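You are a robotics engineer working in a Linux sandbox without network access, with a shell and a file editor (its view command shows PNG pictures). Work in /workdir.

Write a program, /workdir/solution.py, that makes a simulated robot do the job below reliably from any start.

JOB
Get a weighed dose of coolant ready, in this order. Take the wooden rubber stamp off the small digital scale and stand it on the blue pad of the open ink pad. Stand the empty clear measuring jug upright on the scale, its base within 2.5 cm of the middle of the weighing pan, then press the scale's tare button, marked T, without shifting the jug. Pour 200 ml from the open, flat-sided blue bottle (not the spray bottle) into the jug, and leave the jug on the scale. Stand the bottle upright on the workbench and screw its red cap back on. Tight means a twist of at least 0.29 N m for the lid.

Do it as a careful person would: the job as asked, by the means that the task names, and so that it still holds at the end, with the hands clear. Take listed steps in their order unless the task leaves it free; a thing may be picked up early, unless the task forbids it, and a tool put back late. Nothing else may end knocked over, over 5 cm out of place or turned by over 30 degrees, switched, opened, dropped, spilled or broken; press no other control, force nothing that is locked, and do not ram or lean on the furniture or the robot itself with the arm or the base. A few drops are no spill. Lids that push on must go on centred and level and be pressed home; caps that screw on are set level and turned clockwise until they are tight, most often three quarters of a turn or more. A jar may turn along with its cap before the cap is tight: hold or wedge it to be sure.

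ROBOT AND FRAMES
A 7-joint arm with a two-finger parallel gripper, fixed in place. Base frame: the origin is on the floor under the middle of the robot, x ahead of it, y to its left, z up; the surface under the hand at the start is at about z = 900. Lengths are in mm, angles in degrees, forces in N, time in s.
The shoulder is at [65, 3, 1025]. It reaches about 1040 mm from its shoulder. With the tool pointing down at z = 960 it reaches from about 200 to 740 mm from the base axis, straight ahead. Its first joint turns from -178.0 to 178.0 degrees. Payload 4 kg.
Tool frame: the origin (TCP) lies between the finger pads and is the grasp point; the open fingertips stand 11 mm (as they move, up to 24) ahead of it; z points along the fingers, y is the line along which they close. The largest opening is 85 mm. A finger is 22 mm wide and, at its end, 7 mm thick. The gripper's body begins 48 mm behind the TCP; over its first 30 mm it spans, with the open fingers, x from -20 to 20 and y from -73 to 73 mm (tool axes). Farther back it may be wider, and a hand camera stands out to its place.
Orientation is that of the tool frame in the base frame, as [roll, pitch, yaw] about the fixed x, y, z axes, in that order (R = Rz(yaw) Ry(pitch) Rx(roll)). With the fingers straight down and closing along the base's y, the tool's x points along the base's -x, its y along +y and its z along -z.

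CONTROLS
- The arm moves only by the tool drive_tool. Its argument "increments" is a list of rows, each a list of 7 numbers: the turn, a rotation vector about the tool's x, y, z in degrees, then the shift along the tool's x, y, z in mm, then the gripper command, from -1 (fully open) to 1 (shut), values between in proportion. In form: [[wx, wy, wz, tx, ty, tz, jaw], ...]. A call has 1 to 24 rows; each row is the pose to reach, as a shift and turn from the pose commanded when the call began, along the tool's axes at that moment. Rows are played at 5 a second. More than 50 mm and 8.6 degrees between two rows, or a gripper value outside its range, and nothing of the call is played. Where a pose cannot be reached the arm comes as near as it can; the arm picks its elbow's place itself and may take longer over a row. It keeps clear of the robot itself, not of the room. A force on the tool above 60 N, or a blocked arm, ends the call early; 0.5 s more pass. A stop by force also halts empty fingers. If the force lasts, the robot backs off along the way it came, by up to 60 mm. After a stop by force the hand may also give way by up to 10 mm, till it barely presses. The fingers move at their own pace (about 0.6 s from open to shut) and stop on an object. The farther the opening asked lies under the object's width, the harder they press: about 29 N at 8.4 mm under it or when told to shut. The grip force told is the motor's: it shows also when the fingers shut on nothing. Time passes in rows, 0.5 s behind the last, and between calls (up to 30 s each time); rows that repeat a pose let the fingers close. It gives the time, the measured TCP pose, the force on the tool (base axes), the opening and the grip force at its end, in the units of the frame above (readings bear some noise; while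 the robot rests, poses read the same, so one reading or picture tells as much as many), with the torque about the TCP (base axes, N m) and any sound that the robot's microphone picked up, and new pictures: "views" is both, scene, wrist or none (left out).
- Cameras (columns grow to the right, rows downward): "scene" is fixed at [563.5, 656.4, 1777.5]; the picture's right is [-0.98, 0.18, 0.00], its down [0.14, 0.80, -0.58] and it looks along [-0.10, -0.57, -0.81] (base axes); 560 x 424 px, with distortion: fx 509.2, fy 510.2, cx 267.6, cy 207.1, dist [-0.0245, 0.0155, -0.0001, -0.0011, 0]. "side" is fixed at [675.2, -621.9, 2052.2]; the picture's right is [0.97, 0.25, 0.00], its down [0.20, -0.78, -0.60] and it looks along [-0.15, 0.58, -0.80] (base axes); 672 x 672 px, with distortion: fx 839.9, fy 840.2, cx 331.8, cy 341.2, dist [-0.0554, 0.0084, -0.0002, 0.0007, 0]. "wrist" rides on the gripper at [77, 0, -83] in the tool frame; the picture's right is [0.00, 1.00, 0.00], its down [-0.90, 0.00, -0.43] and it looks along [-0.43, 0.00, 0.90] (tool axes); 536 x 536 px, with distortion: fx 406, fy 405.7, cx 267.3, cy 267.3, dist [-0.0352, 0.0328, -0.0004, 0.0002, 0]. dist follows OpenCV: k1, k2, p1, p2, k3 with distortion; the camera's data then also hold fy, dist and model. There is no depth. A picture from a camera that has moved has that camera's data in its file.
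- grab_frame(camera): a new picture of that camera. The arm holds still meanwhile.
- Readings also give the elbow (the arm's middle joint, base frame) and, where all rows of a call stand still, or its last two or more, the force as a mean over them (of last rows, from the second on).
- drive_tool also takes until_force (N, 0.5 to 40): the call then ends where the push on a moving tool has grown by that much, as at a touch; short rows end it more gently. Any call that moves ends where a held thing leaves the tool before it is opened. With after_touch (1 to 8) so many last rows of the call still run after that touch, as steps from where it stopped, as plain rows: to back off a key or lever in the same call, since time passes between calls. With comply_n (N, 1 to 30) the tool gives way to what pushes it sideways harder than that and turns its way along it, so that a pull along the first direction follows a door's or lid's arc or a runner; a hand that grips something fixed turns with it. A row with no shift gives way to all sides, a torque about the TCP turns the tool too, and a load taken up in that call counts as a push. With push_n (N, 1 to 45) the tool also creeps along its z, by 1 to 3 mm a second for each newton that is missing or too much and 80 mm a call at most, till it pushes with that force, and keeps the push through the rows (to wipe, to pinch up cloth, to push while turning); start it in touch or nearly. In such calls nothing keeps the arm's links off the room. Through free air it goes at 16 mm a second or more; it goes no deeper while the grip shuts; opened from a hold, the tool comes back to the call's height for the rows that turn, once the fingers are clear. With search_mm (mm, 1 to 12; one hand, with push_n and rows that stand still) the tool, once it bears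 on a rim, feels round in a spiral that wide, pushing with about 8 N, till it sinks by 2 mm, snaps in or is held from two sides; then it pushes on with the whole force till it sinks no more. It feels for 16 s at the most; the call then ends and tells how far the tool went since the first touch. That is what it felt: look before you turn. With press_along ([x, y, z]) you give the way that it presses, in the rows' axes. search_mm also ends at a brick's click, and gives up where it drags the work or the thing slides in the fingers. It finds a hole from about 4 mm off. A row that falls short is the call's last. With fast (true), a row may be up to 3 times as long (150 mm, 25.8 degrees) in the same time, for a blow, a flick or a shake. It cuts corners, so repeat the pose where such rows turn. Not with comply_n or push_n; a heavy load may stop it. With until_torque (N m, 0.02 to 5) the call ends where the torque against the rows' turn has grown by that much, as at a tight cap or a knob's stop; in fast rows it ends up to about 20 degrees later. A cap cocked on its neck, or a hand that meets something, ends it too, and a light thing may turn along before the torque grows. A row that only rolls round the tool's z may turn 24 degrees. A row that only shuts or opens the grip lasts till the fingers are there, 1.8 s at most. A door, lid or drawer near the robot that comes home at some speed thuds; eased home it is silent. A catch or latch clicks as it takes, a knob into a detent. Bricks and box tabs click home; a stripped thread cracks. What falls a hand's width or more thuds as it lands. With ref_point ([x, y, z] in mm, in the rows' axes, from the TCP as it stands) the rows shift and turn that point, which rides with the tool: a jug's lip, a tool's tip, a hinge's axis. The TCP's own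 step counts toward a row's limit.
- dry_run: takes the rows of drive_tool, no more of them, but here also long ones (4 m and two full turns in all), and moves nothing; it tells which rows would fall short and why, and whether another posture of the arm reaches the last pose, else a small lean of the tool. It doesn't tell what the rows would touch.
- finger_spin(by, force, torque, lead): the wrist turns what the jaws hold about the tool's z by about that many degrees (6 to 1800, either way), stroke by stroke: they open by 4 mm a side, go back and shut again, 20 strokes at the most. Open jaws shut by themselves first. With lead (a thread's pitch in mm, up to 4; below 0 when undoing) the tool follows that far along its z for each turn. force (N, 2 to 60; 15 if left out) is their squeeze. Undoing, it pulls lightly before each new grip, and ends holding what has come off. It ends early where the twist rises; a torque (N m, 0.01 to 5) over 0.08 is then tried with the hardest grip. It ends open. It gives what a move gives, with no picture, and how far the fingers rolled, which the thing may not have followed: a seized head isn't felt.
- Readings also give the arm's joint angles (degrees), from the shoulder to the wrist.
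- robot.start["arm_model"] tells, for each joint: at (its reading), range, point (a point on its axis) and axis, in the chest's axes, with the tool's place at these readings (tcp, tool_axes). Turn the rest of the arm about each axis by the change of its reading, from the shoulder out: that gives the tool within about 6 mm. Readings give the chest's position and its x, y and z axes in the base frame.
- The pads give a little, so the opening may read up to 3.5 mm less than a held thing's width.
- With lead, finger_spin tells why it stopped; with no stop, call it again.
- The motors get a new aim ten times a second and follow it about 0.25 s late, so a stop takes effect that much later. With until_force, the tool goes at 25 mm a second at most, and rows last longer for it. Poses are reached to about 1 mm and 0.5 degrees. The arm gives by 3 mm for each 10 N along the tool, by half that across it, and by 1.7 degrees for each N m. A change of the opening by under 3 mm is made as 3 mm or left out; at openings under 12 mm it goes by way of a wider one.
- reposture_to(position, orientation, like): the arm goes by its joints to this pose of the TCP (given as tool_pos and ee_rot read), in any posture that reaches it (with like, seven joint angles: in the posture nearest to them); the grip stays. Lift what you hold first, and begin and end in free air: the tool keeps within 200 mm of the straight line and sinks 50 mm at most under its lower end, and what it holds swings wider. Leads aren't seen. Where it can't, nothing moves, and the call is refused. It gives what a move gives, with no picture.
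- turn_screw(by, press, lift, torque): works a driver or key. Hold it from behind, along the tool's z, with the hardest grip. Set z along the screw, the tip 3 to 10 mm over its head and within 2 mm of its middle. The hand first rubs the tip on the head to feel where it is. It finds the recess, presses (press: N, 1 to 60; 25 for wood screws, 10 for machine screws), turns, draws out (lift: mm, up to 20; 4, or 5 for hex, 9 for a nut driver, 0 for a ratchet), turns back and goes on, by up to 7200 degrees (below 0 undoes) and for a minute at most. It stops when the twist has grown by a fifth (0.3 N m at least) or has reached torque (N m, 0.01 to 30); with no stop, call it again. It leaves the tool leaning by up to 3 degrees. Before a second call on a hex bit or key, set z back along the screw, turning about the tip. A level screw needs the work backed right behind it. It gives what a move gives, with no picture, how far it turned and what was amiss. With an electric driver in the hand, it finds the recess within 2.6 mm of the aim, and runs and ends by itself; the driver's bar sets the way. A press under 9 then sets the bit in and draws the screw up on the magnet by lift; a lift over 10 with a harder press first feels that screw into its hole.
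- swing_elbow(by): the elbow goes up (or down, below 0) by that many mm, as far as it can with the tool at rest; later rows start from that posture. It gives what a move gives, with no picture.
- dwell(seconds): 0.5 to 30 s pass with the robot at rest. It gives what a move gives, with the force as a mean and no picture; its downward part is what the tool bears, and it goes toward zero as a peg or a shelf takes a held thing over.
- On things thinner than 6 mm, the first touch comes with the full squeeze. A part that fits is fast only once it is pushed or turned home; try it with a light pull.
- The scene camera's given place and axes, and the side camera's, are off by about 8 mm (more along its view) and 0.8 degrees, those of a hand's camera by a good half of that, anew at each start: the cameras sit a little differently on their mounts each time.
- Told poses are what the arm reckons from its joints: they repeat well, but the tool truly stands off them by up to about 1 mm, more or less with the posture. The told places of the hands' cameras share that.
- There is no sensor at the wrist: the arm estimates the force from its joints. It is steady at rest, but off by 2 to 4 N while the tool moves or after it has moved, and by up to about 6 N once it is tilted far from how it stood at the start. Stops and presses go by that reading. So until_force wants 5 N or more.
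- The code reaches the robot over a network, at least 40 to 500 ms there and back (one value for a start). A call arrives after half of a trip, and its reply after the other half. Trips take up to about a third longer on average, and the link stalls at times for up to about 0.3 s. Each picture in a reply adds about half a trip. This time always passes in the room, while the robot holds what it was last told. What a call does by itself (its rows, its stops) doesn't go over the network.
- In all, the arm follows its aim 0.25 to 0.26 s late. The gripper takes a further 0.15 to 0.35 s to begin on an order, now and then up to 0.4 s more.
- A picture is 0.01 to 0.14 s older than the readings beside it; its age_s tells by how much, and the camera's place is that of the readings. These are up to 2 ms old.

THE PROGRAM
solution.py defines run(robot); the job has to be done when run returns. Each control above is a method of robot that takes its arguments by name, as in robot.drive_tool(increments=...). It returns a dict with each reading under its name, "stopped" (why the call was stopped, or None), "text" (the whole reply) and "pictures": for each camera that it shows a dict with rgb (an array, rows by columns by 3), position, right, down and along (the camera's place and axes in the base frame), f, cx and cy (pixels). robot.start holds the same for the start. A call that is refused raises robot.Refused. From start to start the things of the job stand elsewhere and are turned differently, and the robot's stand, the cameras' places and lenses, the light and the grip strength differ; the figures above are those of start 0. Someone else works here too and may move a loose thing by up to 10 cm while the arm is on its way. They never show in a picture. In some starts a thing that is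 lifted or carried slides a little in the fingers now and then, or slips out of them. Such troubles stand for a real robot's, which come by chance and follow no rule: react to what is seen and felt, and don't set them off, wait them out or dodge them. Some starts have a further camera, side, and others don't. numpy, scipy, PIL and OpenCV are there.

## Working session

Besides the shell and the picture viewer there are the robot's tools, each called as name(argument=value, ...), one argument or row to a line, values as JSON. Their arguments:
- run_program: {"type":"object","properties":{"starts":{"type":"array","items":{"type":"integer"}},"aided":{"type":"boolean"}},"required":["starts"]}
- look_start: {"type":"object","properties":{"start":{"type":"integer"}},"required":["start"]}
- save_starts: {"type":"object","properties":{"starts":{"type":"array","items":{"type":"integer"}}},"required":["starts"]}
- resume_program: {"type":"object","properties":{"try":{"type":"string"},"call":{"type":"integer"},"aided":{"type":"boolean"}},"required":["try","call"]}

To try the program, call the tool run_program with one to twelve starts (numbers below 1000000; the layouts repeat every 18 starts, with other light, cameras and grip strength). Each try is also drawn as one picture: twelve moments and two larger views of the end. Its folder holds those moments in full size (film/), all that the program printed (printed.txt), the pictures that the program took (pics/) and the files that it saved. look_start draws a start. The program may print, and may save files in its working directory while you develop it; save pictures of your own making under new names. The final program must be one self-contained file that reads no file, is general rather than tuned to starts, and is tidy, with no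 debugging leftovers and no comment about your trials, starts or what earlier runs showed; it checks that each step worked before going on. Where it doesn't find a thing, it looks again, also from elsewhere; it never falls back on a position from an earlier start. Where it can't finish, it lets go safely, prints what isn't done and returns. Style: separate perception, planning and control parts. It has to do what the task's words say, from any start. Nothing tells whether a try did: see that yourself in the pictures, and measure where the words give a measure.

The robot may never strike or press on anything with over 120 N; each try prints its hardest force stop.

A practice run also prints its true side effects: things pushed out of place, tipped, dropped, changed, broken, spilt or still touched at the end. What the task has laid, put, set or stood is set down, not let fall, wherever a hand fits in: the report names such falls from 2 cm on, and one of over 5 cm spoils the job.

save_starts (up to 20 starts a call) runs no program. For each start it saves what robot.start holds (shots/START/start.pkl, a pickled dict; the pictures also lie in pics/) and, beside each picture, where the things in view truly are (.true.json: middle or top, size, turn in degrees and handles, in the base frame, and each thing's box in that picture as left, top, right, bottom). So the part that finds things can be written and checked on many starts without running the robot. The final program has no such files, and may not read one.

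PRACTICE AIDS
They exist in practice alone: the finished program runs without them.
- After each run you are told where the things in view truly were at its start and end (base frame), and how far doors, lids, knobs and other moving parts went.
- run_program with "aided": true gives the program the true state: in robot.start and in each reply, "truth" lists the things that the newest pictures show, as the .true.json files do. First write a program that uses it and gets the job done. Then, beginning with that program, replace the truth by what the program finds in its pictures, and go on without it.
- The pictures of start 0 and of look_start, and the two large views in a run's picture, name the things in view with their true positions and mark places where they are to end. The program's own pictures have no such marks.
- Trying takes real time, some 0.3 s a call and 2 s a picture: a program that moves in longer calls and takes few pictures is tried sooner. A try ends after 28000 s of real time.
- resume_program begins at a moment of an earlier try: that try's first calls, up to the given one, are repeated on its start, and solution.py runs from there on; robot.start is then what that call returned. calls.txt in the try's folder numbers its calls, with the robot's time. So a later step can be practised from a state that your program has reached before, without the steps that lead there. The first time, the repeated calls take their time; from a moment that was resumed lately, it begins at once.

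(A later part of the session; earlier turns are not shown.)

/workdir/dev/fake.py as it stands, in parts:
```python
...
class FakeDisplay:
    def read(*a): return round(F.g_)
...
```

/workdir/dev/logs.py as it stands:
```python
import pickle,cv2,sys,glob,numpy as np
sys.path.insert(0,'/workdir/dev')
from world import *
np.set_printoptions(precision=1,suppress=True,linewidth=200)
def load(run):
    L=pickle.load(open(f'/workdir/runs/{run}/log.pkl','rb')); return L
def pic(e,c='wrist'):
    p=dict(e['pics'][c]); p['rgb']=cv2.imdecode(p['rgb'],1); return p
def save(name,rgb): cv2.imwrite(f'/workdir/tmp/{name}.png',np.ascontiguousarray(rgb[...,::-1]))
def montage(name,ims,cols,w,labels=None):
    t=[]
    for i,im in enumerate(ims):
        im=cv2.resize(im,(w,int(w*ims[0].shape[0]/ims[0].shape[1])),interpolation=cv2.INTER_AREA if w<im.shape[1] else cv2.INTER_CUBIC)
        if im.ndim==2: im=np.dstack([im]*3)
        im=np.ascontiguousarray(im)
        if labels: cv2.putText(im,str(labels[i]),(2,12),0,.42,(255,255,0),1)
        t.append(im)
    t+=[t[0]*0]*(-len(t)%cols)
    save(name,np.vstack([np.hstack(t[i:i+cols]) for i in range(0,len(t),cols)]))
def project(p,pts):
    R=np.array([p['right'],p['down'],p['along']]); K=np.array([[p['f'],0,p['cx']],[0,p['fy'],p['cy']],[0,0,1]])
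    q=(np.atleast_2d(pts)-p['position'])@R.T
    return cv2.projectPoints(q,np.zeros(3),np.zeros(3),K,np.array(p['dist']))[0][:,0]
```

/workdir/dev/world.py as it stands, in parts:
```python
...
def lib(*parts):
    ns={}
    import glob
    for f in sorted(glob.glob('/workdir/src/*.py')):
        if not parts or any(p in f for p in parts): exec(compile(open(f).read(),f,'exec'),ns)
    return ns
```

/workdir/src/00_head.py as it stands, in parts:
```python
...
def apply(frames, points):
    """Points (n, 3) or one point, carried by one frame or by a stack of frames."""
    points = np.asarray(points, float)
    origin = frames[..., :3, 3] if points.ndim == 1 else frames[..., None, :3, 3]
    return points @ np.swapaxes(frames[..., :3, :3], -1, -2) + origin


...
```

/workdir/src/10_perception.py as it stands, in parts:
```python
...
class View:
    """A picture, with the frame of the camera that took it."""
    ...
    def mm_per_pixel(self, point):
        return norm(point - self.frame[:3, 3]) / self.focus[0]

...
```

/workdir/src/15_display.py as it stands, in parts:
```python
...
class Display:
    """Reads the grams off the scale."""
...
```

run_program(
  starts=[2,8,9,11,12,13,14,15,18,19,21,28],
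  aided=true,
)

```text
start 2: the program ran to its end; ended at 316 s after 200 calls; force stops 0; side effects: none; picture: runs/019_start2/film.png
truly, at the start (base frame, mm): rubber stamp middle [208.0, -378.0, 957.0], turned -45.0 degrees; ink top [478.0, -458.0, 914.0], turned -8.0 degrees; measuring jug middle [684.0, -275.0, 972.0], turned -45.0 degrees; bench scale pan top [208.0, -378.0, 918.0], turned -135.0 degrees; bench scale tare button middle [96.0, -343.0, 919.0], slid to -0.0 (shut 0.0, open 2.0); coolant bottle middle [287.0, -205.0, 1011.0], turned 65.0 degrees; workbench top top [372.0, -471.0, 900.0], turned -135.0 degrees; bench scale middle [195.0, -365.0, 909.0], turned -135.0 degrees; thick steel plate middle [-24.0, -556.0, 901.0], turned 46.0 degrees
truly, at the end (base frame, mm): rubber stamp middle [479.0, -462.0, 953.0], turned -1.0 degrees; ink top [478.0, -458.0, 914.0], turned -8.0 degrees; measuring jug middle [218.0, -390.0, 990.0], turned -48.0 degrees; bench scale tare button middle [96.0, -343.0, 919.0], slid to -0.0 (shut 0.0, open 2.0); coolant bottle middle [285.0, -212.0, 1011.0], turned 64.0 degrees; workbench top top [372.0, -471.0, 900.0], turned -135.0 degrees
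truly, parts that move: bench scale tare button slides from 0 (shut) to 2 (open) mm: -0 at the start, -0 to 1.5 on the way, -0 at the end; press lever turns from 0 (shut) to 80 (open) degrees: -0 at the start, -0 to -0 on the way, -0 at the end; folder clamp turns from 0 (shut) to 80 (open) degrees: 80 at the start, 80 to 80 on the way, 80 at the end; folder bending handle turns from 0 (shut) to 100 (open) degrees: -0 at the start, -0 to -0 on the way, -0 at the end; press ram slides from 0 (shut) to 69 (open) mm: 0 at the start, 0 to 0 on the way, 0 at the end; degreaser bottle trigger turns from 0 (shut) to 20 (open) degrees: -0 at the start, -0 to -0 on the way, -0 at the end; top right parts cabinet drawer slides from 0 (shut) to 125 (open) mm: 0 at the start, 0 to 0 on the way, 0 at the end; middle right parts cabinet drawer slides from 0 (shut) to 125 (open) mm: 0 at the start, 0 to 0 on the way, 0 at the end
    45 survey {'scale': 0.6, 'pad': 1.8, 'stamp': 0.8, 'bottle': 1.4, 'cap': 1.2, 'jug': 1.1, 'folder': [-133.0, 491.0], 'spray': [403.0, -156.0]} mount [-2.  -1.4  7.5]
    192 squeeze 29.7 onset 74.0(73)=10 last 192 192 193 197 201 196 196 fallbacks 2 of 47
The scale shows 196 g.
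    295 dabs 1 turns 254+(254) 260+(3) 263+(3)
calls 201 pictures 94 clock 315.8 real 3003 cpu 23

start 8: the program ran to its end; ended at 558 s after 309 calls; force stops 0; side effects: none; picture: runs/019_start8/film.png
truly, at the start (base frame, mm): rubber stamp middle [660.0, -75.0, 957.0], turned 45.0 degrees; ink top [845.0, 191.0, 914.0], turned 178.0 degrees; measuring jug middle [716.0, 324.0, 972.0], turned 45.0 degrees; bench scale pan top [660.0, -75.0, 918.0], turned -45.0 degrees; bench scale tare button middle [626.0, -188.0, 919.0], slid to -0.0 (shut 0.0, open 2.0); coolant bottle middle [505.0, 130.0, 1011.0], turned -84.0 degrees; workbench top top [754.0, 89.0, 900.0], turned -45.0 degrees; folder clamp middle [436.0, 393.0, 1064.0], turned to 80.0 degrees (shut 0.0, open 80.0); folder bending handle middle [288.0, 245.0, 962.0], turned to -0.0 degrees (shut 0.0, open 100.0); press lever middle [96.0, 471.0, 1243.0], turned to -0.0 degrees (shut 0.0, open 80.0); lid middle [361.0, 106.0, 911.0], turned 45.0 degrees; press ram middle [40.0, 478.0, 1127.0], slid to 0.0 (shut 0.0, open 69.0)
truly, at the end (base frame, mm): rubber stamp middle [846.0, 193.0, 953.0], turned -2.0 degrees; ink top [845.0, 191.0, 914.0], turned 178.0 degrees; measuring jug middle [672.0, -65.0, 990.0], turned 30.0 degrees; bench scale tare button middle [626.0, -188.0, 919.0], slid to -0.0 (shut 0.0, open 2.0); coolant bottle middle [504.0, 132.0, 1011.0], turned -84.0 degrees; workbench top top [754.0, 89.0, 900.0], turned -45.0 degrees
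truly, parts that move: bench scale tare button slides from 0 (shut) to 2 (open) mm: -0 at the start, -0 to 1.4 on the way, -0 at the end; folder clamp turns from 0 (shut) to 80 (open) degrees: 80 at the start, 80 to 80 on the way, 80 at the end; folder bending handle turns from 0 (shut) to 100 (open) degrees: -0 at the start, -0 to -0 on the way, -0 at the end; press lever turns from 0 (shut) to 80 (open) degrees: -0 at the start, -0 to -0 on the way, -0 at the end; press ram slides from 0 (shut) to 69 (open) mm: 0 at the start, 0 to 0 on the way, 0 at the end; degreaser bottle trigger turns from 0 (shut) to 20 (open) degrees: -0 at the start, -0 to -0 on the way, -0 at the end; top right parts cabinet drawer slides from 0 (shut) to 125 (open) mm: 0 at the start, 0 to 0 on the way, 0 at the end; middle right parts cabinet drawer slides from 0 (shut) to 125 (open) mm: 0 at the start, 0 to 0 on the way, 0 at the end
    49 survey {'scale': 0.6, 'pad': 1.3, 'stamp': 1.0, 'bottle': 1.3, 'cap': 0.2, 'jug': 0.5, 'folder': [-134.0, 491.0]} mount [-0.5 -0.  -4.4]
Setback: not where it was: the jug.
    119 locate jug moved 29 error [0.8 0.  0. ] tilt 0
    281 squeeze 44.1 onset 71.0(71)=8 last 196 197 198 199 200 200 200 fallbacks 0 of 60
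The scale shows 200 g.
Setback: not where it was: the jug.
    382 locate jug moved 1 error [ 0.1 -0.2  0. ] tilt 0
    386 locate cap moved 2 error [0.8 1.  0. ] tilt 0
    538 dabs 3 turns 16+(14) 65-(47) 116-(48) 128+(11) 177-(48) 227-(47) 251+(22)
calls 306 pictures 124 clock 557.8 real 3754 cpu 25

start 9: the program ran to its end; ended at 402 s after 250 calls; force stops 0; side effects: none; picture: runs/019_start9/film.png
truly, at the start (base frame, mm): rubber stamp middle [378.0, 208.0, 957.0], turned 45.0 degrees; ink top [470.0, 431.0, 914.0], turned 20.0 degrees; measuring jug middle [309.0, 727.0, 972.0], turned 45.0 degrees; bench scale pan top [378.0, 208.0, 918.0], turned -45.0 degrees; bench scale tare button middle [343.0, 95.0, 919.0], slid to -0.0 (shut 0.0, open 2.0); coolant bottle middle [240.0, 286.0, 1011.0], turned 56.0 degrees; workbench top top [471.0, 372.0, 900.0], turned -45.0 degrees; lid middle [78.0, 389.0, 911.0], turned 45.0 degrees; folder bending handle middle [5.0, 528.0, 962.0], turned to -0.0 degrees (shut 0.0, open 100.0); folder clamp middle [153.0, 676.0, 1064.0], turned to 80.0 degrees (shut 0.0, open 80.0)
truly, at the end (base frame, mm): rubber stamp middle [470.0, 433.0, 953.0], turned 17.0 degrees; ink top [470.0, 431.0, 914.0], turned 20.0 degrees; measuring jug middle [387.0, 216.0, 990.0], turned 47.0 degrees; bench scale pan top [378.0, 208.0, 918.0], turned -45.0 degrees; bench scale tare button middle [343.0, 95.0, 919.0], slid to -0.0 (shut 0.0, open 2.0); coolant bottle middle [310.0, 359.0, 1011.0], turned -55.0 degrees; workbench top top [471.0, 372.0, 900.0], turned -45.0 degrees
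truly, parts that move: bench scale tare button slides from 0 (shut) to 2 (open) mm: -0 at the start, -0 to 1.4 on the way, -0 at the end; folder bending handle turns from 0 (shut) to 100 (open) degrees: -0 at the start, -0 to -0 on the way, -0 at the end; folder clamp turns from 0 (shut) to 80 (open) degrees: 80 at the start, 80 to 80 on the way, 80 at the end; top right parts cabinet drawer slides from 0 (shut) to 125 (open) mm: 0 at the start, 0 to 0 on the way, 0 at the end; middle right parts cabinet drawer slides from 0 (shut) to 125 (open) mm: 0 at the start, 0 to 0 on the way, 0 at the end; bottom right parts cabinet drawer slides from 0 (shut) to 125 (open) mm: 0 at the start, 0 to 0 on the way, 0 at the end
    46 survey {'scale': 2.8, 'pad': 1.7, 'stamp': 2.2, 'bottle': 1.6, 'cap': 2.8, 'jug': 3.6, 'folder': [-133.0, 489.0], 'spray': [402.0, -155.0]} mount [ 1.3 -0.5 -5.5]
    248 squeeze 21.6 onset 83.0(72)=6 last 194 194 195 198 199 199 199 fallbacks 0 of 69
The scale shows 199 g.
Setback: not where it was: the bottle.
    277 locate bottle moved 28 error [-2. -1.  0.] tilt 0
    382 dabs 1 turns 256+(250) 261-(47) 263+(6) 262+(7)
calls 248 pictures 120 clock 401.6 real 3369 cpu 25

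start 11: the program ran to its end; ended at 445 s after 233 calls; force stops 0; side effects: none; picture: runs/019_start11/film.png
truly, at the start (base frame, mm): rubber stamp middle [660.0, -4.0, 957.0], turned 45.0 degrees; ink top [802.0, 204.0, 914.0], turned -105.0 degrees; measuring jug middle [611.0, 296.0, 972.0], turned 45.0 degrees; bench scale pan top [660.0, -4.0, 918.0], turned -45.0 degrees; bench scale tare button middle [626.0, -117.0, 919.0], slid to -0.0 (shut 0.0, open 2.0); coolant bottle middle [511.0, 111.0, 1011.0], turned -10.0 degrees; workbench top top [754.0, 160.0, 900.0], turned -45.0 degrees; lid middle [361.0, 177.0, 911.0], turned 45.0 degrees; folder bending handle middle [288.0, 316.0, 962.0], turned to -0.0 degrees (shut 0.0, open 100.0); folder clamp middle [436.0, 464.0, 1064.0], turned to 80.0 degrees (shut 0.0, open 80.0)
truly, at the end (base frame, mm): rubber stamp middle [803.0, 205.0, 953.0], turned 76.0 degrees; ink top [802.0, 204.0, 914.0], turned -105.0 degrees; measuring jug middle [670.0, 12.0, 990.0], turned 53.0 degrees; bench scale pan top [660.0, -4.0, 918.0], turned -45.0 degrees; bench scale tare button middle [626.0, -117.0, 919.0], slid to -0.0 (shut 0.0, open 2.0); coolant bottle middle [513.0, 114.0, 1011.0], turned -14.0 degrees; workbench top top [754.0, 160.0, 900.0], turned -45.0 degrees
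truly, parts that move: bench scale tare button slides from 0 (shut) to 2 (open) mm: -0 at the start, -0 to 1.5 on the way, -0 at the end; folder bending handle turns from 0 (shut) to 100 (open) degrees: -0 at the start, -0 to -0 on the way, -0 at the end; folder clamp turns from 0 (shut) to 80 (open) degrees: 80 at the start, 80 to 80 on the way, 80 at the end; press ram slides from 0 (shut) to 69 (open) mm: 0 at the start, 0 to 0 on the way, 0 at the end; press lever turns from 0 (shut) to 80 (open) degrees: -0 at the start, -0 to -0 on the way, -0 at the end
    48 survey {'scale': 0.4, 'pad': 1.4, 'stamp': 0.0, 'bottle': 0.7, 'cap': 1.2, 'jug': 0.7, 'folder': [-134.0, 492.0]} mount [-0.2 -1.9  0.2]
    277 squeeze 30.0 onset 71.0(71)=6 last 196 197 198 199 202 202 202 fallbacks 0 of 59
The scale shows 202 g.
    421 dabs 1 turns 257-(313) 260+(2) 262+(2)
calls 234 pictures 107 clock 444.3 real 3601 cpu 25

start 12: the program ran to its end; ended at 440 s after 221 calls; force stops 0; side effects: none; picture: runs/019_start12/film.png
truly, at the start (base frame, mm): rubber stamp middle [519.0, 66.0, 957.0], turned 45.0 degrees; ink top [742.0, 284.0, 914.0], turned -35.0 degrees; measuring jug middle [469.0, 575.0, 972.0], turned 45.0 degrees; bench scale pan top [519.0, 66.0, 918.0], turned -45.0 degrees; bench scale tare button middle [484.0, -46.0, 919.0], slid to -0.0 (shut 0.0, open 2.0); coolant bottle middle [363.0, 241.0, 1011.0], turned -116.0 degrees; workbench top top [612.0, 231.0, 900.0], turned -45.0 degrees; bench scale middle [506.0, 54.0, 909.0], turned -45.0 degrees; lid middle [219.0, 247.0, 911.0], turned 45.0 degrees
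truly, at the end (base frame, mm): rubber stamp middle [743.0, 285.0, 953.0], turned -35.0 degrees; ink top [742.0, 284.0, 914.0], turned -35.0 degrees; measuring jug middle [526.0, 53.0, 990.0], turned -55.0 degrees; bench scale pan top [519.0, 66.0, 918.0], turned -45.0 degrees; bench scale tare button middle [484.0, -46.0, 919.0], slid to -0.0 (shut 0.0, open 2.0); coolant bottle middle [387.0, 269.0, 1011.0], turned -107.0 degrees; workbench top top [612.0, 231.0, 900.0], turned -45.0 degrees
truly, parts that move: bench scale tare button slides from 0 (shut) to 2 (open) mm: -0 at the start, -0 to 1.6 on the way, -0 at the end; folder clamp turns from 0 (shut) to 80 (open) degrees: 80 at the start, 80 to 80 on the way, 80 at the end; press lever turns from 0 (shut) to 80 (open) degrees: -0 at the start, -0 to -0 on the way, -0 at the end; degreaser bottle trigger turns from 0 (shut) to 20 (open) degrees: -0 at the start, -0 to -0 on the way, -0 at the end; top right parts cabinet drawer slides from 0 (shut) to 125 (open) mm: 0 at the start, 0 to 0 on the way, 0 at the end; folder bending handle turns from 0 (shut) to 100 (open) degrees: -0 at the start, -0 to -0 on the way, -0 at the end; middle right parts cabinet drawer slides from 0 (shut) to 125 (open) mm: 0 at the start, 0 to 0 on the way, 0 at the end; bottom right parts cabinet drawer slides from 0 (shut) to 125 (open) mm: 0 at the start, 0 to 0 on the way, 0 at the end
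    59 survey {'scale': 2.0, 'pad': 1.6, 'stamp': 1.9, 'bottle': 2.1, 'cap': 2.2, 'jug': 3.5, 'folder': [-133.0, 493.0], 'spray': [403.0, -157.0]} mount [-3.   1.3  0.2]
    274 squeeze 38.9 onset 72.5(72)=18 last 196 197 198 200 201 196 196 fallbacks 0 of 39
The scale shows 196 g.
    416 dabs 1 turns 257+(264) 264+(5) 264+(1)
calls 219 pictures 87 clock 439.1 real 3150 cpu 24

start 13: the program ran to its end; ended at 374 s after 219 calls; force stops 0; side effects: none; picture: runs/019_start13/film.png
truly, at the start (base frame, mm): rubber stamp middle [364.0, 130.0, 957.0], turned 0.0 degrees; ink top [553.0, 191.0, 914.0], turned -136.0 degrees; measuring jug middle [791.0, 291.0, 972.0], turned 0.0 degrees; bench scale pan top [364.0, 130.0, 918.0], turned -90.0 degrees; bench scale tare button middle [260.0, 75.0, 919.0], slid to -0.0 (shut 0.0, open 2.0); coolant bottle middle [467.0, 454.0, 1011.0], turned -2.0 degrees; workbench top top [546.0, 180.0, 900.0], turned -90.0 degrees; lid middle [280.0, 470.0, 911.0], turned 0.0 degrees; folder bending handle middle [327.0, 620.0, 962.0], turned to -0.0 degrees (shut 0.0, open 100.0); bench scale middle [346.0, 130.0, 909.0], turned -90.0 degrees; folder clamp middle [537.0, 620.0, 1064.0], turned to 80.0 degrees (shut 0.0, open 80.0)
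truly, at the end (base frame, mm): rubber stamp middle [555.0, 191.0, 953.0], turned 48.0 degrees; ink top [553.0, 191.0, 914.0], turned -136.0 degrees; measuring jug middle [373.0, 106.0, 990.0], turned -86.0 degrees; bench scale pan top [364.0, 130.0, 918.0], turned -90.0 degrees; bench scale tare button middle [260.0, 75.0, 919.0], slid to -0.0 (shut 0.0, open 2.0); coolant bottle middle [418.0, 379.0, 1011.0], turned -49.0 degrees; workbench top top [546.0, 180.0, 900.0], turned -90.0 degrees
truly, parts that move: bench scale tare button slides from 0 (shut) to 2 (open) mm: -0 at the start, -0 to 1.2 on the way, -0 at the end; folder bending handle turns from 0 (shut) to 100 (open) degrees: -0 at the start, -0 to -0 on the way, -0 at the end; folder clamp turns from 0 (shut) to 80 (open) degrees: 80 at the start, 80 to 80 on the way, 80 at the end; degreaser bottle trigger turns from 0 (shut) to 20 (open) degrees: -0 at the start, -0 to -0 on the way, -0 at the end
    48 survey {'scale': 1.5, 'pad': 0.9, 'stamp': 1.1, 'bottle': 1.2, 'cap': 1.5, 'jug': 2.4, 'folder': [-132.0, 492.0], 'spray': [401.0, -157.0]} mount [-4.   9.7 -4. ]
Setback: not where it was: the jug.
    111 locate jug moved 12 error [-1.7  0.   0. ] tilt 0
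Setback: the tare button is out of reach.
    234 squeeze 20.6 onset 1.0(70)=3 last 194 194 195 198 201 196 196 fallbacks 0 of 44
The scale shows 196 g.
    354 dabs 3 turns 252+(275) 263+(13) 264+(9)
calls 220 pictures 93 clock 373.3 real 3038 cpu 23

start 14: the program ran to its end; ended at 413 s after 258 calls; force stops 0; side effects: none; picture: runs/019_start14/film.png
truly, at the start (base frame, mm): rubber stamp middle [364.0, -470.0, 957.0], turned 0.0 degrees; ink top [536.0, -415.0, 914.0], turned -172.0 degrees; measuring jug middle [627.0, -237.0, 972.0], turned 0.0 degrees; bench scale pan top [364.0, -470.0, 918.0], turned -90.0 degrees; bench scale tare button middle [260.0, -525.0, 919.0], slid to -0.0 (shut 0.0, open 2.0); coolant bottle middle [426.0, -268.0, 1011.0], turned 150.0 degrees; workbench top top [546.0, -420.0, 900.0], turned -90.0 degrees; lid middle [280.0, -130.0, 911.0], turned 0.0 degrees; bench scale middle [346.0, -470.0, 909.0], turned -90.0 degrees; folder bending handle middle [327.0, 20.0, 962.0], turned to -0.0 degrees (shut 0.0, open 100.0)
truly, at the end (base frame, mm): rubber stamp middle [539.0, -414.0, 953.0], turned 10.0 degrees; ink top [536.0, -415.0, 914.0], turned -172.0 degrees; measuring jug middle [382.0, -466.0, 990.0], turned 10.0 degrees; bench scale pan top [364.0, -470.0, 918.0], turned -90.0 degrees; bench scale tare button middle [260.0, -525.0, 919.0], slid to -0.0 (shut 0.0, open 2.0); coolant bottle middle [434.0, -263.0, 1011.0], turned 165.0 degrees; workbench top top [546.0, -420.0, 900.0], turned -90.0 degrees; press lever middle [351.0, 315.0, 1243.0], turned to -0.0 degrees (shut 0.0, open 80.0); press ram middle [316.0, 360.0, 1127.0], slid to 0.0 (shut 0.0, open 69.0); marking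 die middle [316.0, 360.0, 1020.0], slid to -0.0 (shut 0.0, open 12.0)
truly, parts that move: bench scale tare button slides from 0 (shut) to 2 (open) mm: -0 at the start, -0 to 1.5 on the way, -0 at the end; folder bending handle turns from 0 (shut) to 100 (open) degrees: -0 at the start, -0 to -0 on the way, -0 at the end; folder clamp turns from 0 (shut) to 80 (open) degrees: 80 at the start, 80 to 80 on the way, 80 at the end; press lever turns from 0 (shut) to 80 (open) degrees: -0 at the start, -0 to -0 on the way, -0 at the end; press ram slides from 0 (shut) to 69 (open) mm: 0 at the start, 0 to 0 on the way, 0 at the end; marking die slides from 0 (shut) to 12 (open) mm: -0 at the start, -0 to -0 on the way, -0 at the end; top right parts cabinet drawer slides from 0 (shut) to 125 (open) mm: 0 at the start, 0 to 0 on the way, 0 at the end; middle right parts cabinet drawer slides from 0 (shut) to 125 (open) mm: 0 at the start, 0 to 0 on the way, 0 at the end
    47 survey {'scale': 2.0, 'pad': 3.0, 'stamp': 2.2, 'bottle': 1.9, 'cap': 2.1, 'jug': 1.4, 'folder': [-134.0, 493.0]} mount [-4.  -2.4  3.1]
Setback: not where it was: the scale.
    80 locate scale moved 1 error [1.6 0.  0. ] tilt None
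    81 locate stamp moved 3 error [2.6 0.2 0. ] tilt 0
    264 squeeze 20.9 onset 71.0(71)=4 last 191* 192 195* 199 201 201 201 fallbacks 6 of 46
The scale shows 201 g.
    393 dabs 2 turns 253+(269) 263+(9) 265+(2)
calls 256 pictures 108 clock 413.3 real 3271 cpu 27

start 15: the program ran to its end; ended at 547 s after 329 calls; force stops 0; side effects: none; picture: runs/019_start15/film.png
truly, at the start (base frame, mm): rubber stamp middle [625.0, -40.0, 957.0], turned 45.0 degrees; ink top [721.0, 230.0, 914.0], turned 165.0 degrees; measuring jug middle [514.0, 285.0, 972.0], turned 45.0 degrees; bench scale pan top [625.0, -40.0, 918.0], turned -45.0 degrees; bench scale tare button middle [590.0, -152.0, 919.0], slid to -0.0 (shut 0.0, open 2.0); coolant bottle middle [419.0, 102.0, 1011.0], turned 22.0 degrees; workbench top top [718.0, 124.0, 900.0], turned -45.0 degrees; lid middle [325.0, 141.0, 911.0], turned 45.0 degrees; bench scale middle [612.0, -52.0, 909.0], turned -45.0 degrees; folder bending handle middle [253.0, 281.0, 962.0], turned to -0.0 degrees (shut 0.0, open 100.0)
truly, at the end (base frame, mm): rubber stamp middle [723.0, 231.0, 953.0], turned -15.0 degrees; ink top [721.0, 230.0, 914.0], turned 165.0 degrees; measuring jug middle [633.0, -28.0, 990.0], turned 49.0 degrees; bench scale pan top [625.0, -40.0, 918.0], turned -45.0 degrees; bench scale tare button middle [590.0, -152.0, 919.0], slid to -0.0 (shut 0.0, open 2.0); coolant bottle middle [448.0, 110.0, 1011.0], turned 10.0 degrees; workbench top top [718.0, 124.0, 900.0], turned -45.0 degrees
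truly, parts that move: bench scale tare button slides from 0 (shut) to 2 (open) mm: -0 at the start, -0 to 1.3 on the way, -0 at the end; folder bending handle turns from 0 (shut) to 100 (open) degrees: -0 at the start, -0 to -0 on the way, -0 at the end; folder clamp turns from 0 (shut) to 80 (open) degrees: 80 at the start, 80 to 80 on the way, 80 at the end; press lever turns from 0 (shut) to 80 (open) degrees: -0 at the start, -0 to -0 on the way, -0 at the end; press ram slides from 0 (shut) to 69 (open) mm: 0 at the start, 0 to 0 on the way, 0 at the end; middle workbench drawer slides from 0 (shut) to 445 (open) mm: 0 at the start, 0 to 0 on the way, 0 at the end; marking die slides from 0 (shut) to 12 (open) mm: -0 at the start, -0 to -0 on the way, -0 at the end
    48 survey {'scale': 0.4, 'pad': 1.7, 'stamp': 1.2, 'bottle': 0.4, 'cap': 0.7, 'jug': 1.7, 'folder': [-134.0, 493.0]} mount [-0.9 -1.2 -2.7]
Setback: not where it was: the jug.
    108 locate jug moved 37 error [1.4 0.1 0. ] tilt 0
    282 squeeze 21.1 onset 75.5(72)=14 last 197 197 198 201 203 204 204 fallbacks 0 of 64
The scale shows 204 g.
Setback: the arm has no free way.
    365 locate cap moved 2 error [0.6 0.8 0. ] tilt 0
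    480 dabs 14 turns 252-(320) 262+(10)
Setback: not where it was: the jug.
    489 locate jug moved 2 error [ 0.6 -0.   0. ] tilt 0
    525 dabs 14 turns 252-(320) 262+(10) 262+(2) 265+(2)
calls 324 pictures 125 clock 547.2 real 3687 cpu 29

start 18: the program ran to its end; ended at 361 s after 210 calls; force stops 0; side effects: none; picture: runs/019_start18/film.png
truly, at the start (base frame, mm): rubber stamp middle [464.0, -70.0, 957.0], turned 0.0 degrees; ink top [736.0, 27.0, 914.0], turned 1.0 degrees; measuring jug middle [752.0, 316.0, 972.0], turned 0.0 degrees; bench scale pan top [464.0, -70.0, 918.0], turned -90.0 degrees; bench scale tare button middle [360.0, -125.0, 919.0], slid to -0.0 (shut 0.0, open 2.0); coolant bottle middle [432.0, 174.0, 1011.0], turned 97.0 degrees; workbench top top [646.0, -20.0, 900.0], turned -90.0 degrees; bench scale middle [446.0, -70.0, 909.0], turned -90.0 degrees; lid middle [380.0, 270.0, 911.0], turned 0.0 degrees
truly, at the end (base frame, mm): rubber stamp middle [739.0, 25.0, 953.0], turned 1.0 degrees; ink top [736.0, 27.0, 914.0], turned 1.0 degrees; measuring jug middle [478.0, -70.0, 990.0], turned 2.0 degrees; bench scale pan top [464.0, -70.0, 918.0], turned -90.0 degrees; bench scale tare button middle [360.0, -125.0, 919.0], slid to -0.0 (shut 0.0, open 2.0); coolant bottle middle [459.0, 173.0, 1011.0], turned 137.0 degrees; workbench top top [646.0, -20.0, 900.0], turned -90.0 degrees
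truly, parts that move: bench scale tare button slides from 0 (shut) to 2 (open) mm: -0 at the start, -0 to 1.4 on the way, -0 at the end; degreaser bottle trigger turns from 0 (shut) to 20 (open) degrees: -0 at the start, -0 to -0 on the way, -0 at the end; folder clamp turns from 0 (shut) to 80 (open) degrees: 80 at the start, 80 to 80 on the way, 80 at the end; folder bending handle turns from 0 (shut) to 100 (open) degrees: -0 at the start, -0 to -0 on the way, -0 at the end; top right parts cabinet drawer slides from 0 (shut) to 125 (open) mm: 0 at the start, 0 to 0 on the way, 0 at the end; middle right parts cabinet drawer slides from 0 (shut) to 125 (open) mm: 0 at the start, 0 to 0 on the way, 0 at the end; bottom right parts cabinet drawer slides from 0 (shut) to 125 (open) mm: 0 at the start, 0 to 0 on the way, 0 at the end; press lever turns from 0 (shut) to 80 (open) degrees: -0 at the start, -0 to -0 on the way, -0 at the end
    52 survey {'scale': 2.6, 'pad': 1.5, 'stamp': 1.8, 'bottle': 2.6, 'cap': 2.0, 'jug': 5.0, 'folder': [-134.0, 490.0], 'spray': [402.0, -155.0]} mount [-3.5 -2.  -1. ]
    230 squeeze 20.7 onset 4.0(72)=4 last 194 195 196 201 204 198 198 fallbacks 0 of 44
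The scale shows 198 g.
    339 dabs 1 turns 252+(240) 264+(11) 267+(2)
calls 211 pictures 92 clock 360.9 real 3125 cpu 24

start 19: the program ran to its end; ended at 377 s after 223 calls; force stops 0; side effects: none; picture: runs/019_start19/film.png
truly, at the start (base frame, mm): rubber stamp middle [414.0, -20.0, 957.0], turned 0.0 degrees; ink top [833.0, -35.0, 914.0], turned 6.0 degrees; measuring jug middle [629.0, 142.0, 972.0], turned 0.0 degrees; bench scale pan top [414.0, -20.0, 918.0], turned -90.0 degrees; bench scale tare button middle [310.0, -75.0, 919.0], slid to -0.0 (shut 0.0, open 2.0); coolant bottle middle [307.0, 223.0, 1011.0], turned 94.0 degrees; workbench top top [596.0, 30.0, 900.0], turned -90.0 degrees; bench scale middle [396.0, -20.0, 909.0], turned -90.0 degrees; thick steel plate middle [376.0, -310.0, 901.0], turned 91.0 degrees
truly, at the end (base frame, mm): rubber stamp middle [836.0, -35.0, 953.0], turned 6.0 degrees; ink top [833.0, -35.0, 914.0], turned 6.0 degrees; measuring jug middle [429.0, -23.0, 990.0], turned -3.0 degrees; bench scale pan top [414.0, -20.0, 918.0], turned -90.0 degrees; bench scale tare button middle [310.0, -75.0, 919.0], slid to -0.0 (shut 0.0, open 2.0); coolant bottle middle [362.0, 196.0, 1011.0], turned 56.0 degrees; workbench top top [596.0, 30.0, 900.0], turned -90.0 degrees
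truly, parts that move: bench scale tare button slides from 0 (shut) to 2 (open) mm: -0 at the start, -0 to 1.5 on the way, -0 at the end; degreaser bottle trigger turns from 0 (shut) to 20 (open) degrees: -0 at the start, -0 to -0 on the way, -0 at the end; middle workbench drawer slides from 0 (shut) to 445 (open) mm: 0 at the start, 0 to 0 on the way, 0 at the end; folder clamp turns from 0 (shut) to 80 (open) degrees: 80 at the start, 80 to 80 on the way, 80 at the end; folder bending handle turns from 0 (shut) to 100 (open) degrees: -0 at the start, -0 to -0 on the way, -0 at the end
    49 survey {'scale': 1.4, 'pad': 1.6, 'stamp': 1.6, 'bottle': 2.8, 'cap': 2.6, 'jug': 1.1, 'folder': [-133.0, 491.0], 'spray': [401.0, -155.0]} mount [-1.6  1.6 -7.9]
    243 squeeze 32.7 onset 72.5(73)=19 last 197 197 198 201 204 204 204 fallbacks 0 of 62
The scale shows 204 g.
    356 dabs 1 turns 258-(338) 260+(2) 260+(6)
calls 224 pictures 110 clock 376.8 real 3279 cpu 25

start 21: the program ran to its end; ended at 407 s after 270 calls; force stops 0; side effects: none; picture: runs/019_start21/film.png
truly, at the start (base frame, mm): rubber stamp middle [414.0, 180.0, 957.0], turned 0.0 degrees; ink top [759.0, 164.0, 914.0], turned 5.0 degrees; measuring jug middle [632.0, 359.0, 972.0], turned 0.0 degrees; bench scale pan top [414.0, 180.0, 918.0], turned -90.0 degrees; bench scale tare button middle [310.0, 125.0, 919.0], slid to -0.0 (shut 0.0, open 2.0); coolant bottle middle [415.0, 361.0, 1011.0], turned 37.0 degrees; workbench top top [596.0, 230.0, 900.0], turned -90.0 degrees; bench scale middle [396.0, 180.0, 909.0], turned -90.0 degrees; thick steel plate middle [376.0, -110.0, 901.0], turned 91.0 degrees
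truly, at the end (base frame, mm): rubber stamp middle [763.0, 162.0, 953.0], turned 5.0 degrees; ink top [759.0, 164.0, 914.0], turned 5.0 degrees; measuring jug middle [430.0, 177.0, 990.0], turned -4.0 degrees; bench scale pan top [414.0, 180.0, 918.0], turned -90.0 degrees; bench scale tare button middle [310.0, 125.0, 919.0], slid to -0.0 (shut 0.0, open 2.0); coolant bottle middle [422.0, 359.0, 1011.0], turned -36.0 degrees; workbench top top [596.0, 230.0, 900.0], turned -90.0 degrees
truly, parts that move: bench scale tare button slides from 0 (shut) to 2 (open) mm: -0 at the start, -0 to 1.7 on the way, -0 at the end; degreaser bottle trigger turns from 0 (shut) to 20 (open) degrees: -0 at the start, -0 to -0 on the way, -0 at the end; middle workbench drawer slides from 0 (shut) to 445 (open) mm: 0 at the start, 0 to 0 on the way, 0 at the end; folder clamp turns from 0 (shut) to 80 (open) degrees: 80 at the start, 80 to 80 on the way, 80 at the end; folder bending handle turns from 0 (shut) to 100 (open) degrees: -0 at the start, -0 to -0 on the way, -0 at the end
    49 survey {'scale': 1.3, 'pad': 3.5, 'bottle': 2.9, 'cap': 2.2, 'jug': 1.0, 'folder': [-135.0, 492.0], 'spray': [374.0, -142.0], 'stamp': 1.7} mount [ 1.4  0.2 -6.9]
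Setback: the arm was stopped (stopped in row 4: the held thing left the tool; the commanded pose is now the measured one).
    144 locate bottle moved 5 error [ 0.6 -0.7  0. ] tilt 0
    236 squeeze 24.9 onset 1.0(70)=5 last 195 197 197 199 202 197 197 fallbacks 0 of 48
The scale shows 197 g.
    391 dabs 3 turns 19+(17) 69-(47) 120-(47) 169-(47) 219-(47) 260+(45) 262+(3)
calls 271 pictures 107 clock 406.8 real 3162 cpu 26

start 28: the program ran to its end; ended at 442 s after 247 calls; force stops 0; side effects: none; picture: runs/019_start28/film.png
truly, at the start (base frame, mm): rubber stamp middle [378.0, 279.0, 957.0], turned 45.0 degrees; ink top [492.0, 613.0, 914.0], turned 175.0 degrees; measuring jug middle [307.0, 790.0, 972.0], turned 45.0 degrees; bench scale pan top [378.0, 279.0, 918.0], turned -45.0 degrees; bench scale tare button middle [343.0, 166.0, 919.0], slid to -0.0 (shut 0.0, open 2.0); coolant bottle middle [177.0, 496.0, 1011.0], turned 143.0 degrees; workbench top top [471.0, 443.0, 900.0], turned -45.0 degrees; bench scale middle [365.0, 266.0, 909.0], turned -45.0 degrees; lid middle [78.0, 460.0, 911.0], turned 45.0 degrees
truly, at the end (base frame, mm): rubber stamp middle [495.0, 616.0, 953.0], turned -5.0 degrees; ink top [492.0, 613.0, 914.0], turned 175.0 degrees; measuring jug middle [393.0, 276.0, 990.0], turned 18.0 degrees; bench scale tare button middle [343.0, 166.0, 919.0], slid to -0.0 (shut 0.0, open 2.0); coolant bottle middle [254.0, 423.0, 1011.0], turned 179.0 degrees; workbench top top [471.0, 443.0, 900.0], turned -45.0 degrees; bench scale middle [365.0, 266.0, 909.0], turned -45.0 degrees; lid middle [79.0, 459.0, 911.0], turned 45.0 degrees
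truly, parts that move: bench scale tare button slides from 0 (shut) to 2 (open) mm: -0 at the start, -0 to 1.6 on the way, -0 at the end; degreaser bottle trigger turns from 0 (shut) to 20 (open) degrees: -0 at the start, -0 to -0 on the way, -0 at the end; folder clamp turns from 0 (shut) to 80 (open) degrees: 80 at the start, 80 to 80 on the way, 80 at the end; folder bending handle turns from 0 (shut) to 100 (open) degrees: -0 at the start, -0 to -0 on the way, -0 at the end; top right parts cabinet drawer slides from 0 (shut) to 125 (open) mm: 0 at the start, 0 to 0 on the way, 0 at the end; middle right parts cabinet drawer slides from 0 (shut) to 125 (open) mm: 0 at the start, 0 to 0 on the way, 0 at the end; bottom right parts cabinet drawer slides from 0 (shut) to 125 (open) mm: 0 at the start, 0 to 0 on the way, 0 at the end; middle middle parts cabinet drawer slides from 0 (shut) to 125 (open) mm: 0 at the start, 0 to 0 on the way, 0 at the end
    46 survey {'scale': 1.7, 'pad': 2.2, 'stamp': 1.7, 'bottle': 1.8, 'cap': 1.0, 'jug': 3.3, 'folder': [-134.0, 456.0], 'spray': [403.0, -156.0]} mount [1.8 4.6 3.1]
    242 squeeze 30.5 onset 1.0(71)=2 last 196 197 198 202 203 203 203 fallbacks 0 of 50
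The scale shows 203 g.
Setback: the cap is out of reach.
Setback: the cap is out of reach.
Setback: the cap is out of reach.
Setback: not where it was: the pad.
    358 locate pad moved 0 error [2.6 1.6 0. ] tilt None
Setback: the pad is not to be seen.
    442 locate pad moved 0 error [2.6 1.6 0. ] tilt None
Setback: the pad is not to be seen.
Not done: screw the cap on.
Not done: tighten the cap.
Not done: check the result.
calls 246 pictures 105 clock 442.1 real 3244 cpu 26
```

```bash
cd /workdir && ls runs/019_start19 runs/019_start19/film && cat runs/019_start19/printed.txt | head; python - <<'E'
import sys; sys.path.insert(0,'dev')
from logs import *
L=load('019_start19')
for k,v in L[-1]['T'].items():
    if k in('measuring jug','coolant bottle','lid','bench scale','bench scale pan'): print(v)
print(list(L[-1]['T']))
E
```

```text
runs/019_start19:
calls.txt
film
film.png
log.pkl
pics
printed.txt
solution.py
trace.txt

runs/019_start19/film:
00_0s.png
01_35s.png
02_59s.png
03_81s.png
04_106s.png
05_125s.png
06_156s.png
07_179s.png
08_215s.png
09_266s.png
10_311s.png
11_377s.png
    49 survey {'scale': 1.4, 'pad': 1.6, 'stamp': 1.6, 'bottle': 2.8, 'cap': 2.6, 'jug': 1.1, 'folder': [-133.0, 491.0], 'spray': [401.0, -155.0]} mount [-1.6  1.6 -7.9]
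    243 squeeze 32.7 onset 72.5(73)=19 last 197 197 198 201 204 204 204 fallbacks 0 of 62
The scale shows 204 g.
    356 dabs 1 turns 258-(338) 260+(2) 260+(6)
calls 224 pictures 110 clock 376.8 real 3279 cpu 25
{'name': 'measuring jug', 'centre': [429.0, -23.0, 990.0], 'size': [173.0, 120.0, 145.0], 'yaw': -3.0, 'tilt': 0, 'foot_top_z': [918.0, 1063.0], 'handles': [[510.0, -28.0, 998.0]]}
{'name': 'bench scale pan', 'top': [414.0, -20.0, 918.0], 'size': [146.0, 140.0], 'yaw': -90.0}
{'name': 'coolant bottle', 'centre': [362.0, 196.0, 1011.0], 'size': [117.0, 58.0, 223.0], 'yaw': 56.0, 'tilt': 0, 'foot_top_z': [900.0, 1123.0]}
{'name': 'bench scale', 'centre': [396.0, -20.0, 909.0], 'size': [170.0, 220.0, 18.0], 'yaw': -90.0, 'tilt': 0, 'foot_top_z': [900.0, 918.0]}
{'name': 'lid', 'centre': [362.0, 196.0, 1116.0], 'size': [40.0, 40.0, 22.0], 'yaw': 157.0, 'tilt': 0, 'foot_top_z': [1105.0, 1127.0]}
['rubber stamp', 'ink', 'measuring jug', 'bench scale pan', 'bench scale tare button', 'coolant bottle', 'workbench top', 'bench scale', 'thick steel plate', 'degreaser bottle trigger', 'degreaser bottle', 'sponge', 'ink pad', 'lid', 'middle workbench drawer', 'sanding block', 'deburring machine plug', 'folder clamp', 'folder bending handle']
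```

View /workdir/runs/019_start19/film.png

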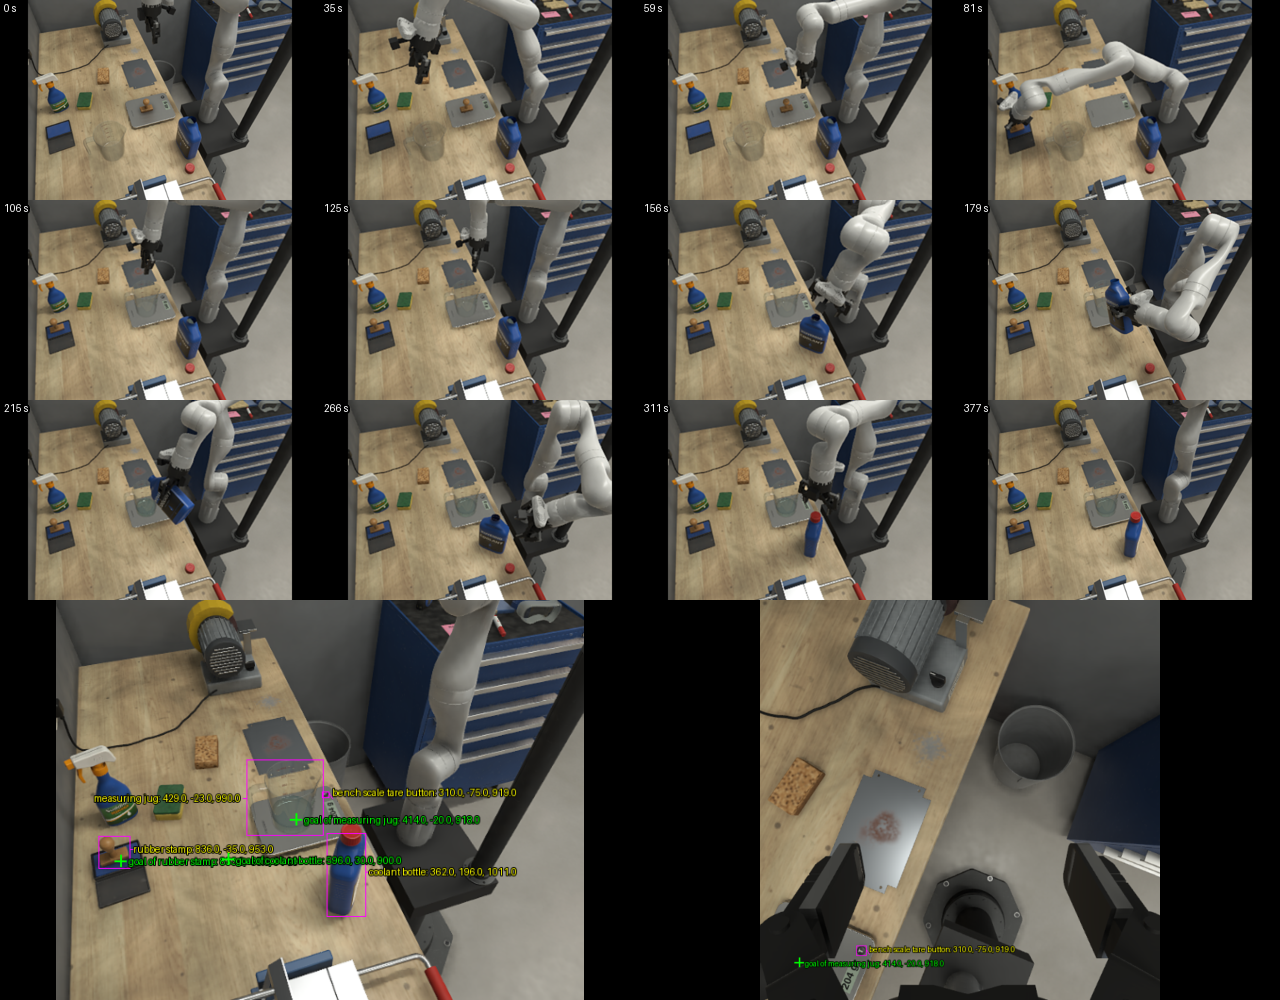

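```bash
cd /workdir && for s in 2 12 19 8; do grep '^##' runs/019_start$s/trace.txt | grep -v confirm | grep '=' | cut -c1-1500; echo; done; cat > tmp/t27.py <<'E'
import sys,time; sys.path.insert(0,'/workdir/dev')
from logs import *
ns=lib(); globals().update({k:v for k,v in ns.items() if k not in('load',)})
ims=[];lab=[]
for r in sys.argv[1:]:
    L=load(r); last=max(i for i,e in enumerate(L) if e['where'].startswith('pour/pour'))
    best=[];gs=[]
    for i,e in enumerate(L):
        if i>last and 'wrist' in e['pics']:
            p=pic(e); v=View(p); j=e['places']['jug']; c=apply(j,(0,0,40)); px=v.project([c])[0]
            gs.append(Display.read(v,e['places']['scale'],20))
            if (px>60).all() and px[0]<476 and px[1]<330: best.append((v.mm_per_pixel(c),i,px))
    print(r,[g for g in gs if g is not None],[(round(b[0],2),b[1]) for b in sorted(best,key=lambda b:b[0])[:3]])
    for m,i,px in sorted(best,key=lambda b:b[0])[:1]:
        ims.append(cv2.getRectSubPix(pic(L[i])['rgb'],(int(200/m),)*2,tuple(map(float,px)))); lab.append(f'{r} {i}')
montage('m',ims,3,380,lab)
E
python tmp/t27.py 019_start{2,8,9,11,12,13,14,15,18,19,21,28}
```

```text
## 50.6:50.0(48)=0 51.4:51.5(50)=0 52.3:53.0(51)=0 53.2:54.5(53)=0 54.0:56.0(54)=0 54.9:57.5(55)=0 55.7:59.0(58)=0 56.6:60.5(59)=0 57.5:62.0(60)=0 58.4:63.5(62)=0 59.2:65.0(63)=0 60.1:66.5(65)=0 61.0:68.0(66)=0 62.1:69.5(68)=0 62.9:71.0(69)=0 63.8:72.5(71)=0 64.7:74.0(73)=10 65.5:74.7(73)=33 66.4:75.1(74)=44 67.3:75.8(74)=61 68.2:76.5(75)=72 69.0:77.2(75)=88 69.9:77.4(76)=103 70.8:77.6(76)=117 71.6:77.6(76)=125 72.5:78.0(76)=132 73.4:78.5(76)=144 74.2:78.5(77)=149 75.1:78.8(77)=156 76.0:78.8(77)=162 76.9:78.8(77)=168 77.7:78.8(77)=172 78.6:78.8(77)=175 79.5:79.0(77)=179* 80.6:79.0(77)=181* 81.7:79.2(78)=182 82.5:79.4(78)=187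 83.4:79.4(78)=188 84.2:79.5(78)=190 85.1:79.5(78)=191 85.9:79.6(78)=192 86.8:79.8(78)=192 87.7:79.9(78)=193 88.6:80.0(79)=197 89.8:75.0(73)=201 90.6:75.0(73)=196 91.5:75.0(73)=196
## squeeze 29.7 onset 74.0(73)=10 last 192 192 193 197 201 196 196 fallbacks 2 of 47

## 28.4:50.0(50)=0 29.7:51.5(51)=0 30.8:53.0(53)=0 32.0:54.5(55)=0 33.2:56.0(56)=0 34.3:57.5(58)=0 35.6:59.0(59)=0 36.8:60.5(60)=0 37.9:62.0(62)=0 39.2:63.5(64)=0 40.4:65.0(65)=0 41.6:66.5(67)=0 42.7:68.0(68)=0 44.0:69.5(69)=0 45.2:71.0(71)=0 46.4:72.5(72)=18 47.6:73.2(73)=40 48.8:73.9(74)=58 50.0:74.6(75)=75 51.4:75.3(75)=92 52.6:76.0(76)=110 53.9:76.2(76)=126 55.1:76.5(77)=135 56.4:76.9(77)=147 57.5:76.9(77)=155 58.8:77.1(77)=161 60.0:77.3(77)=166 61.1:77.5(78)=174 62.3:77.5(78)=180 63.5:77.5(78)=186 64.7:77.5(78)=191 65.9:77.5(78)=195 67.1:77.5(78)=196 68.2:77.7(78)=197 69.4:77.8(78)=198 70.6:77.9(78)=200 72.0:72.9(73)=201 73.2:72.9(73)=196 74.4:72.9(73)=196
## squeeze 38.9 onset 72.5(72)=18 last 196 197 198 200 201 196 196 fallbacks 0 of 39

## 84.6:50.0(50)=0 85.5:51.5(52)=0 86.5:53.0(53)=0 87.4:54.5(55)=0 88.3:56.0(56)=0 89.3:57.5(58)=0 90.2:59.0(59)=0 91.2:60.5(61)=0 92.2:62.0(62)=0 93.2:63.5(64)=0 94.1:65.0(65)=0 95.1:66.5(67)=0 96.0:68.0(68)=0 97.0:69.5(69)=0 98.0:71.0(71)=0 98.9:72.5(73)=19 99.9:73.2(73)=40 0.9:73.9(74)=59 1.8:74.6(75)=70 2.8:75.3(76)=90 3.7:75.5(76)=109 4.7:75.5(76)=118 5.7:76.1(76)=126 6.7:76.7(77)=138 7.6:76.7(77)=150 8.6:76.7(77)=157 9.5:76.8(77)=164 10.4:76.8(77)=168 11.4:76.9(77)=170 12.3:77.3(78)=175 13.3:77.3(78)=180 14.2:77.3(78)=186 15.2:77.3(78)=190 16.1:77.3(78)=193 17.1:77.3(78)=197 18.2:72.3(72)=199 19.2:72.3(72)=194 20.1:72.3(72)=194 21.3:75.8(76)=194 22.2:75.8(76)=194 23.2:75.9(76)=194 24.1:76.0(76)=194 25.1:76.2(76)=194 26.0:76.3(76)=194 27.0:76.4(76)=194 28.0:76.6(77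)=194 28.9:76.7(77)=194 29.8:76.8(77)=194 30.8:76.9(77)=194 31.7:77.1(77)=194 32.7:77.2(77)=194 33.6:77.3(77)=194 34.7:77.5(77)=195 35.6:77.6(78)=195 36.6:77.7(78)=196 37.5:77.9(78)=197 38.5:78.0(78)=197 39.4:78.1(78)=198 40.4:78.2(78)=201 41.5:73.2(73)=204 42.5:73.2(73)=204 43.4:73.2(73)=204
## squeeze 32.7 onset 72.5(73)=19 last 197 197 198 201 204 204 204 fallbacks 0 of 62

## 10.9:50.0(50)=0 12.1:51.5(51)=0 13.3:53.0(53)=0 14.5:54.5(54)=0 15.6:56.0(56)=0 17.0:57.5(57)=0 18.2:59.0(59)=0 19.3:60.5(60)=0 20.5:62.0(62)=0 21.7:63.5(63)=0 22.8:65.0(65)=0 24.0:66.5(66)=0 25.2:68.0(68)=0 26.3:69.5(70)=0 27.5:71.0(71)=8 28.6:71.7(71)=17 29.8:72.4(73)=30 31.0:73.1(73)=46 32.1:73.8(74)=59 33.3:74.5(74)=72 34.5:75.2(75)=87 35.7:75.9(76)=106 36.8:76.1(76)=124 38.0:76.1(76)=135 39.2:76.5(76)=141 40.4:77.0(77)=147 41.5:77.5(78)=158 42.7:77.5(78)=171 43.9:77.5(78)=179 45.1:77.5(78)=185 46.2:77.5(78)=189 47.4:77.5(78)=193 48.7:77.5(78)=195 49.8:77.5(78)=197 51.0:77.5(78)=198 52.1:77.6(78)=199 53.5:72.6(72)=192 54.6:72.6(72)=194 55.8:72.6(72)=194 57.1:76.1(76)=194 58.3:76.1(76)=194 59.4:76.3(76)=194 60.6:76.4(76)=194 61.8:76.5(76)=194 63.0:76.6(77)=194 64.1:76.8(77)=194 65.4:76.9(77)=194 66.6:77.0(77)=194 67.7:77.2(77)=194 68.9:77.3(77)=194 70.1:77.4(77)=194 71.2:77.6(77)=194 72.3:77.7(78)=194 73.6:77.8(78)=196 74.7:77.8(78)=197 75.9:77.9(77)=198 77.0:78.1(78)=199 78.5:73.1(73)=200 79.7:73.1(73)=200 80.8:73.1(73)=200
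## squeeze 44.1 onset 71.0(71)=8 last 196 197 198 199 200 200 200 fallbacks 0 of 60

019_start2 [196, 196, 196, 196, 196, 196, 196, 196, 196] [(np.float64(0.87), 160), (np.float64(0.9), 176), (np.float64(0.95), 169)]
019_start8 [0, 200, 200, 200, 200, 200, 200] [(np.float64(1.08), 204), (np.float64(1.53), 301), (np.float64(1.65), 303)]
019_start9 [199, 199, 199, 199, 199, 199, 199, 199, 199, 199] [(np.float64(0.84), 206), (np.float64(0.85), 213), (np.float64(0.87), 223)]
019_start11 [202, 202, 202, 202, 202, 202, 202, 202, 202, 202] [(np.float64(0.94), 198), (np.float64(1.53), 229), (np.float64(1.64), 227)]
019_start12 [196, 196] [(np.float64(1.47), 214), (np.float64(1.5), 212)]
019_start13 [196, 196, 196] []
019_start14 [201, 201] [(np.float64(1.0), 224), (np.float64(1.0), 208), (np.float64(1.52), 247)]
019_start15 [204, 204, 204, 204, 204, 204, 204, 204, 204, 204, 204, 204, 204] [(np.float64(1.08), 290), (np.float64(1.5), 319), (np.float64(1.63), 317)]
019_start18 [198, 198, 198, 198] [(np.float64(1.16), 151), (np.float64(1.45), 206)]
019_start19 [204, 204, 204, 204, 204] [(np.float64(1.14), 166)]
019_start21 [197, 197, 197, 197, 197, 197, 197, 197] [(np.float64(0.92), 209), (np.float64(1.03), 169), (np.float64(1.45), 264)]
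019_start28 [203, 203, 203, 203, 203, 203, 203, 203] [(np.float64(0.79), 209), (np.float64(1.07), 160)]
```

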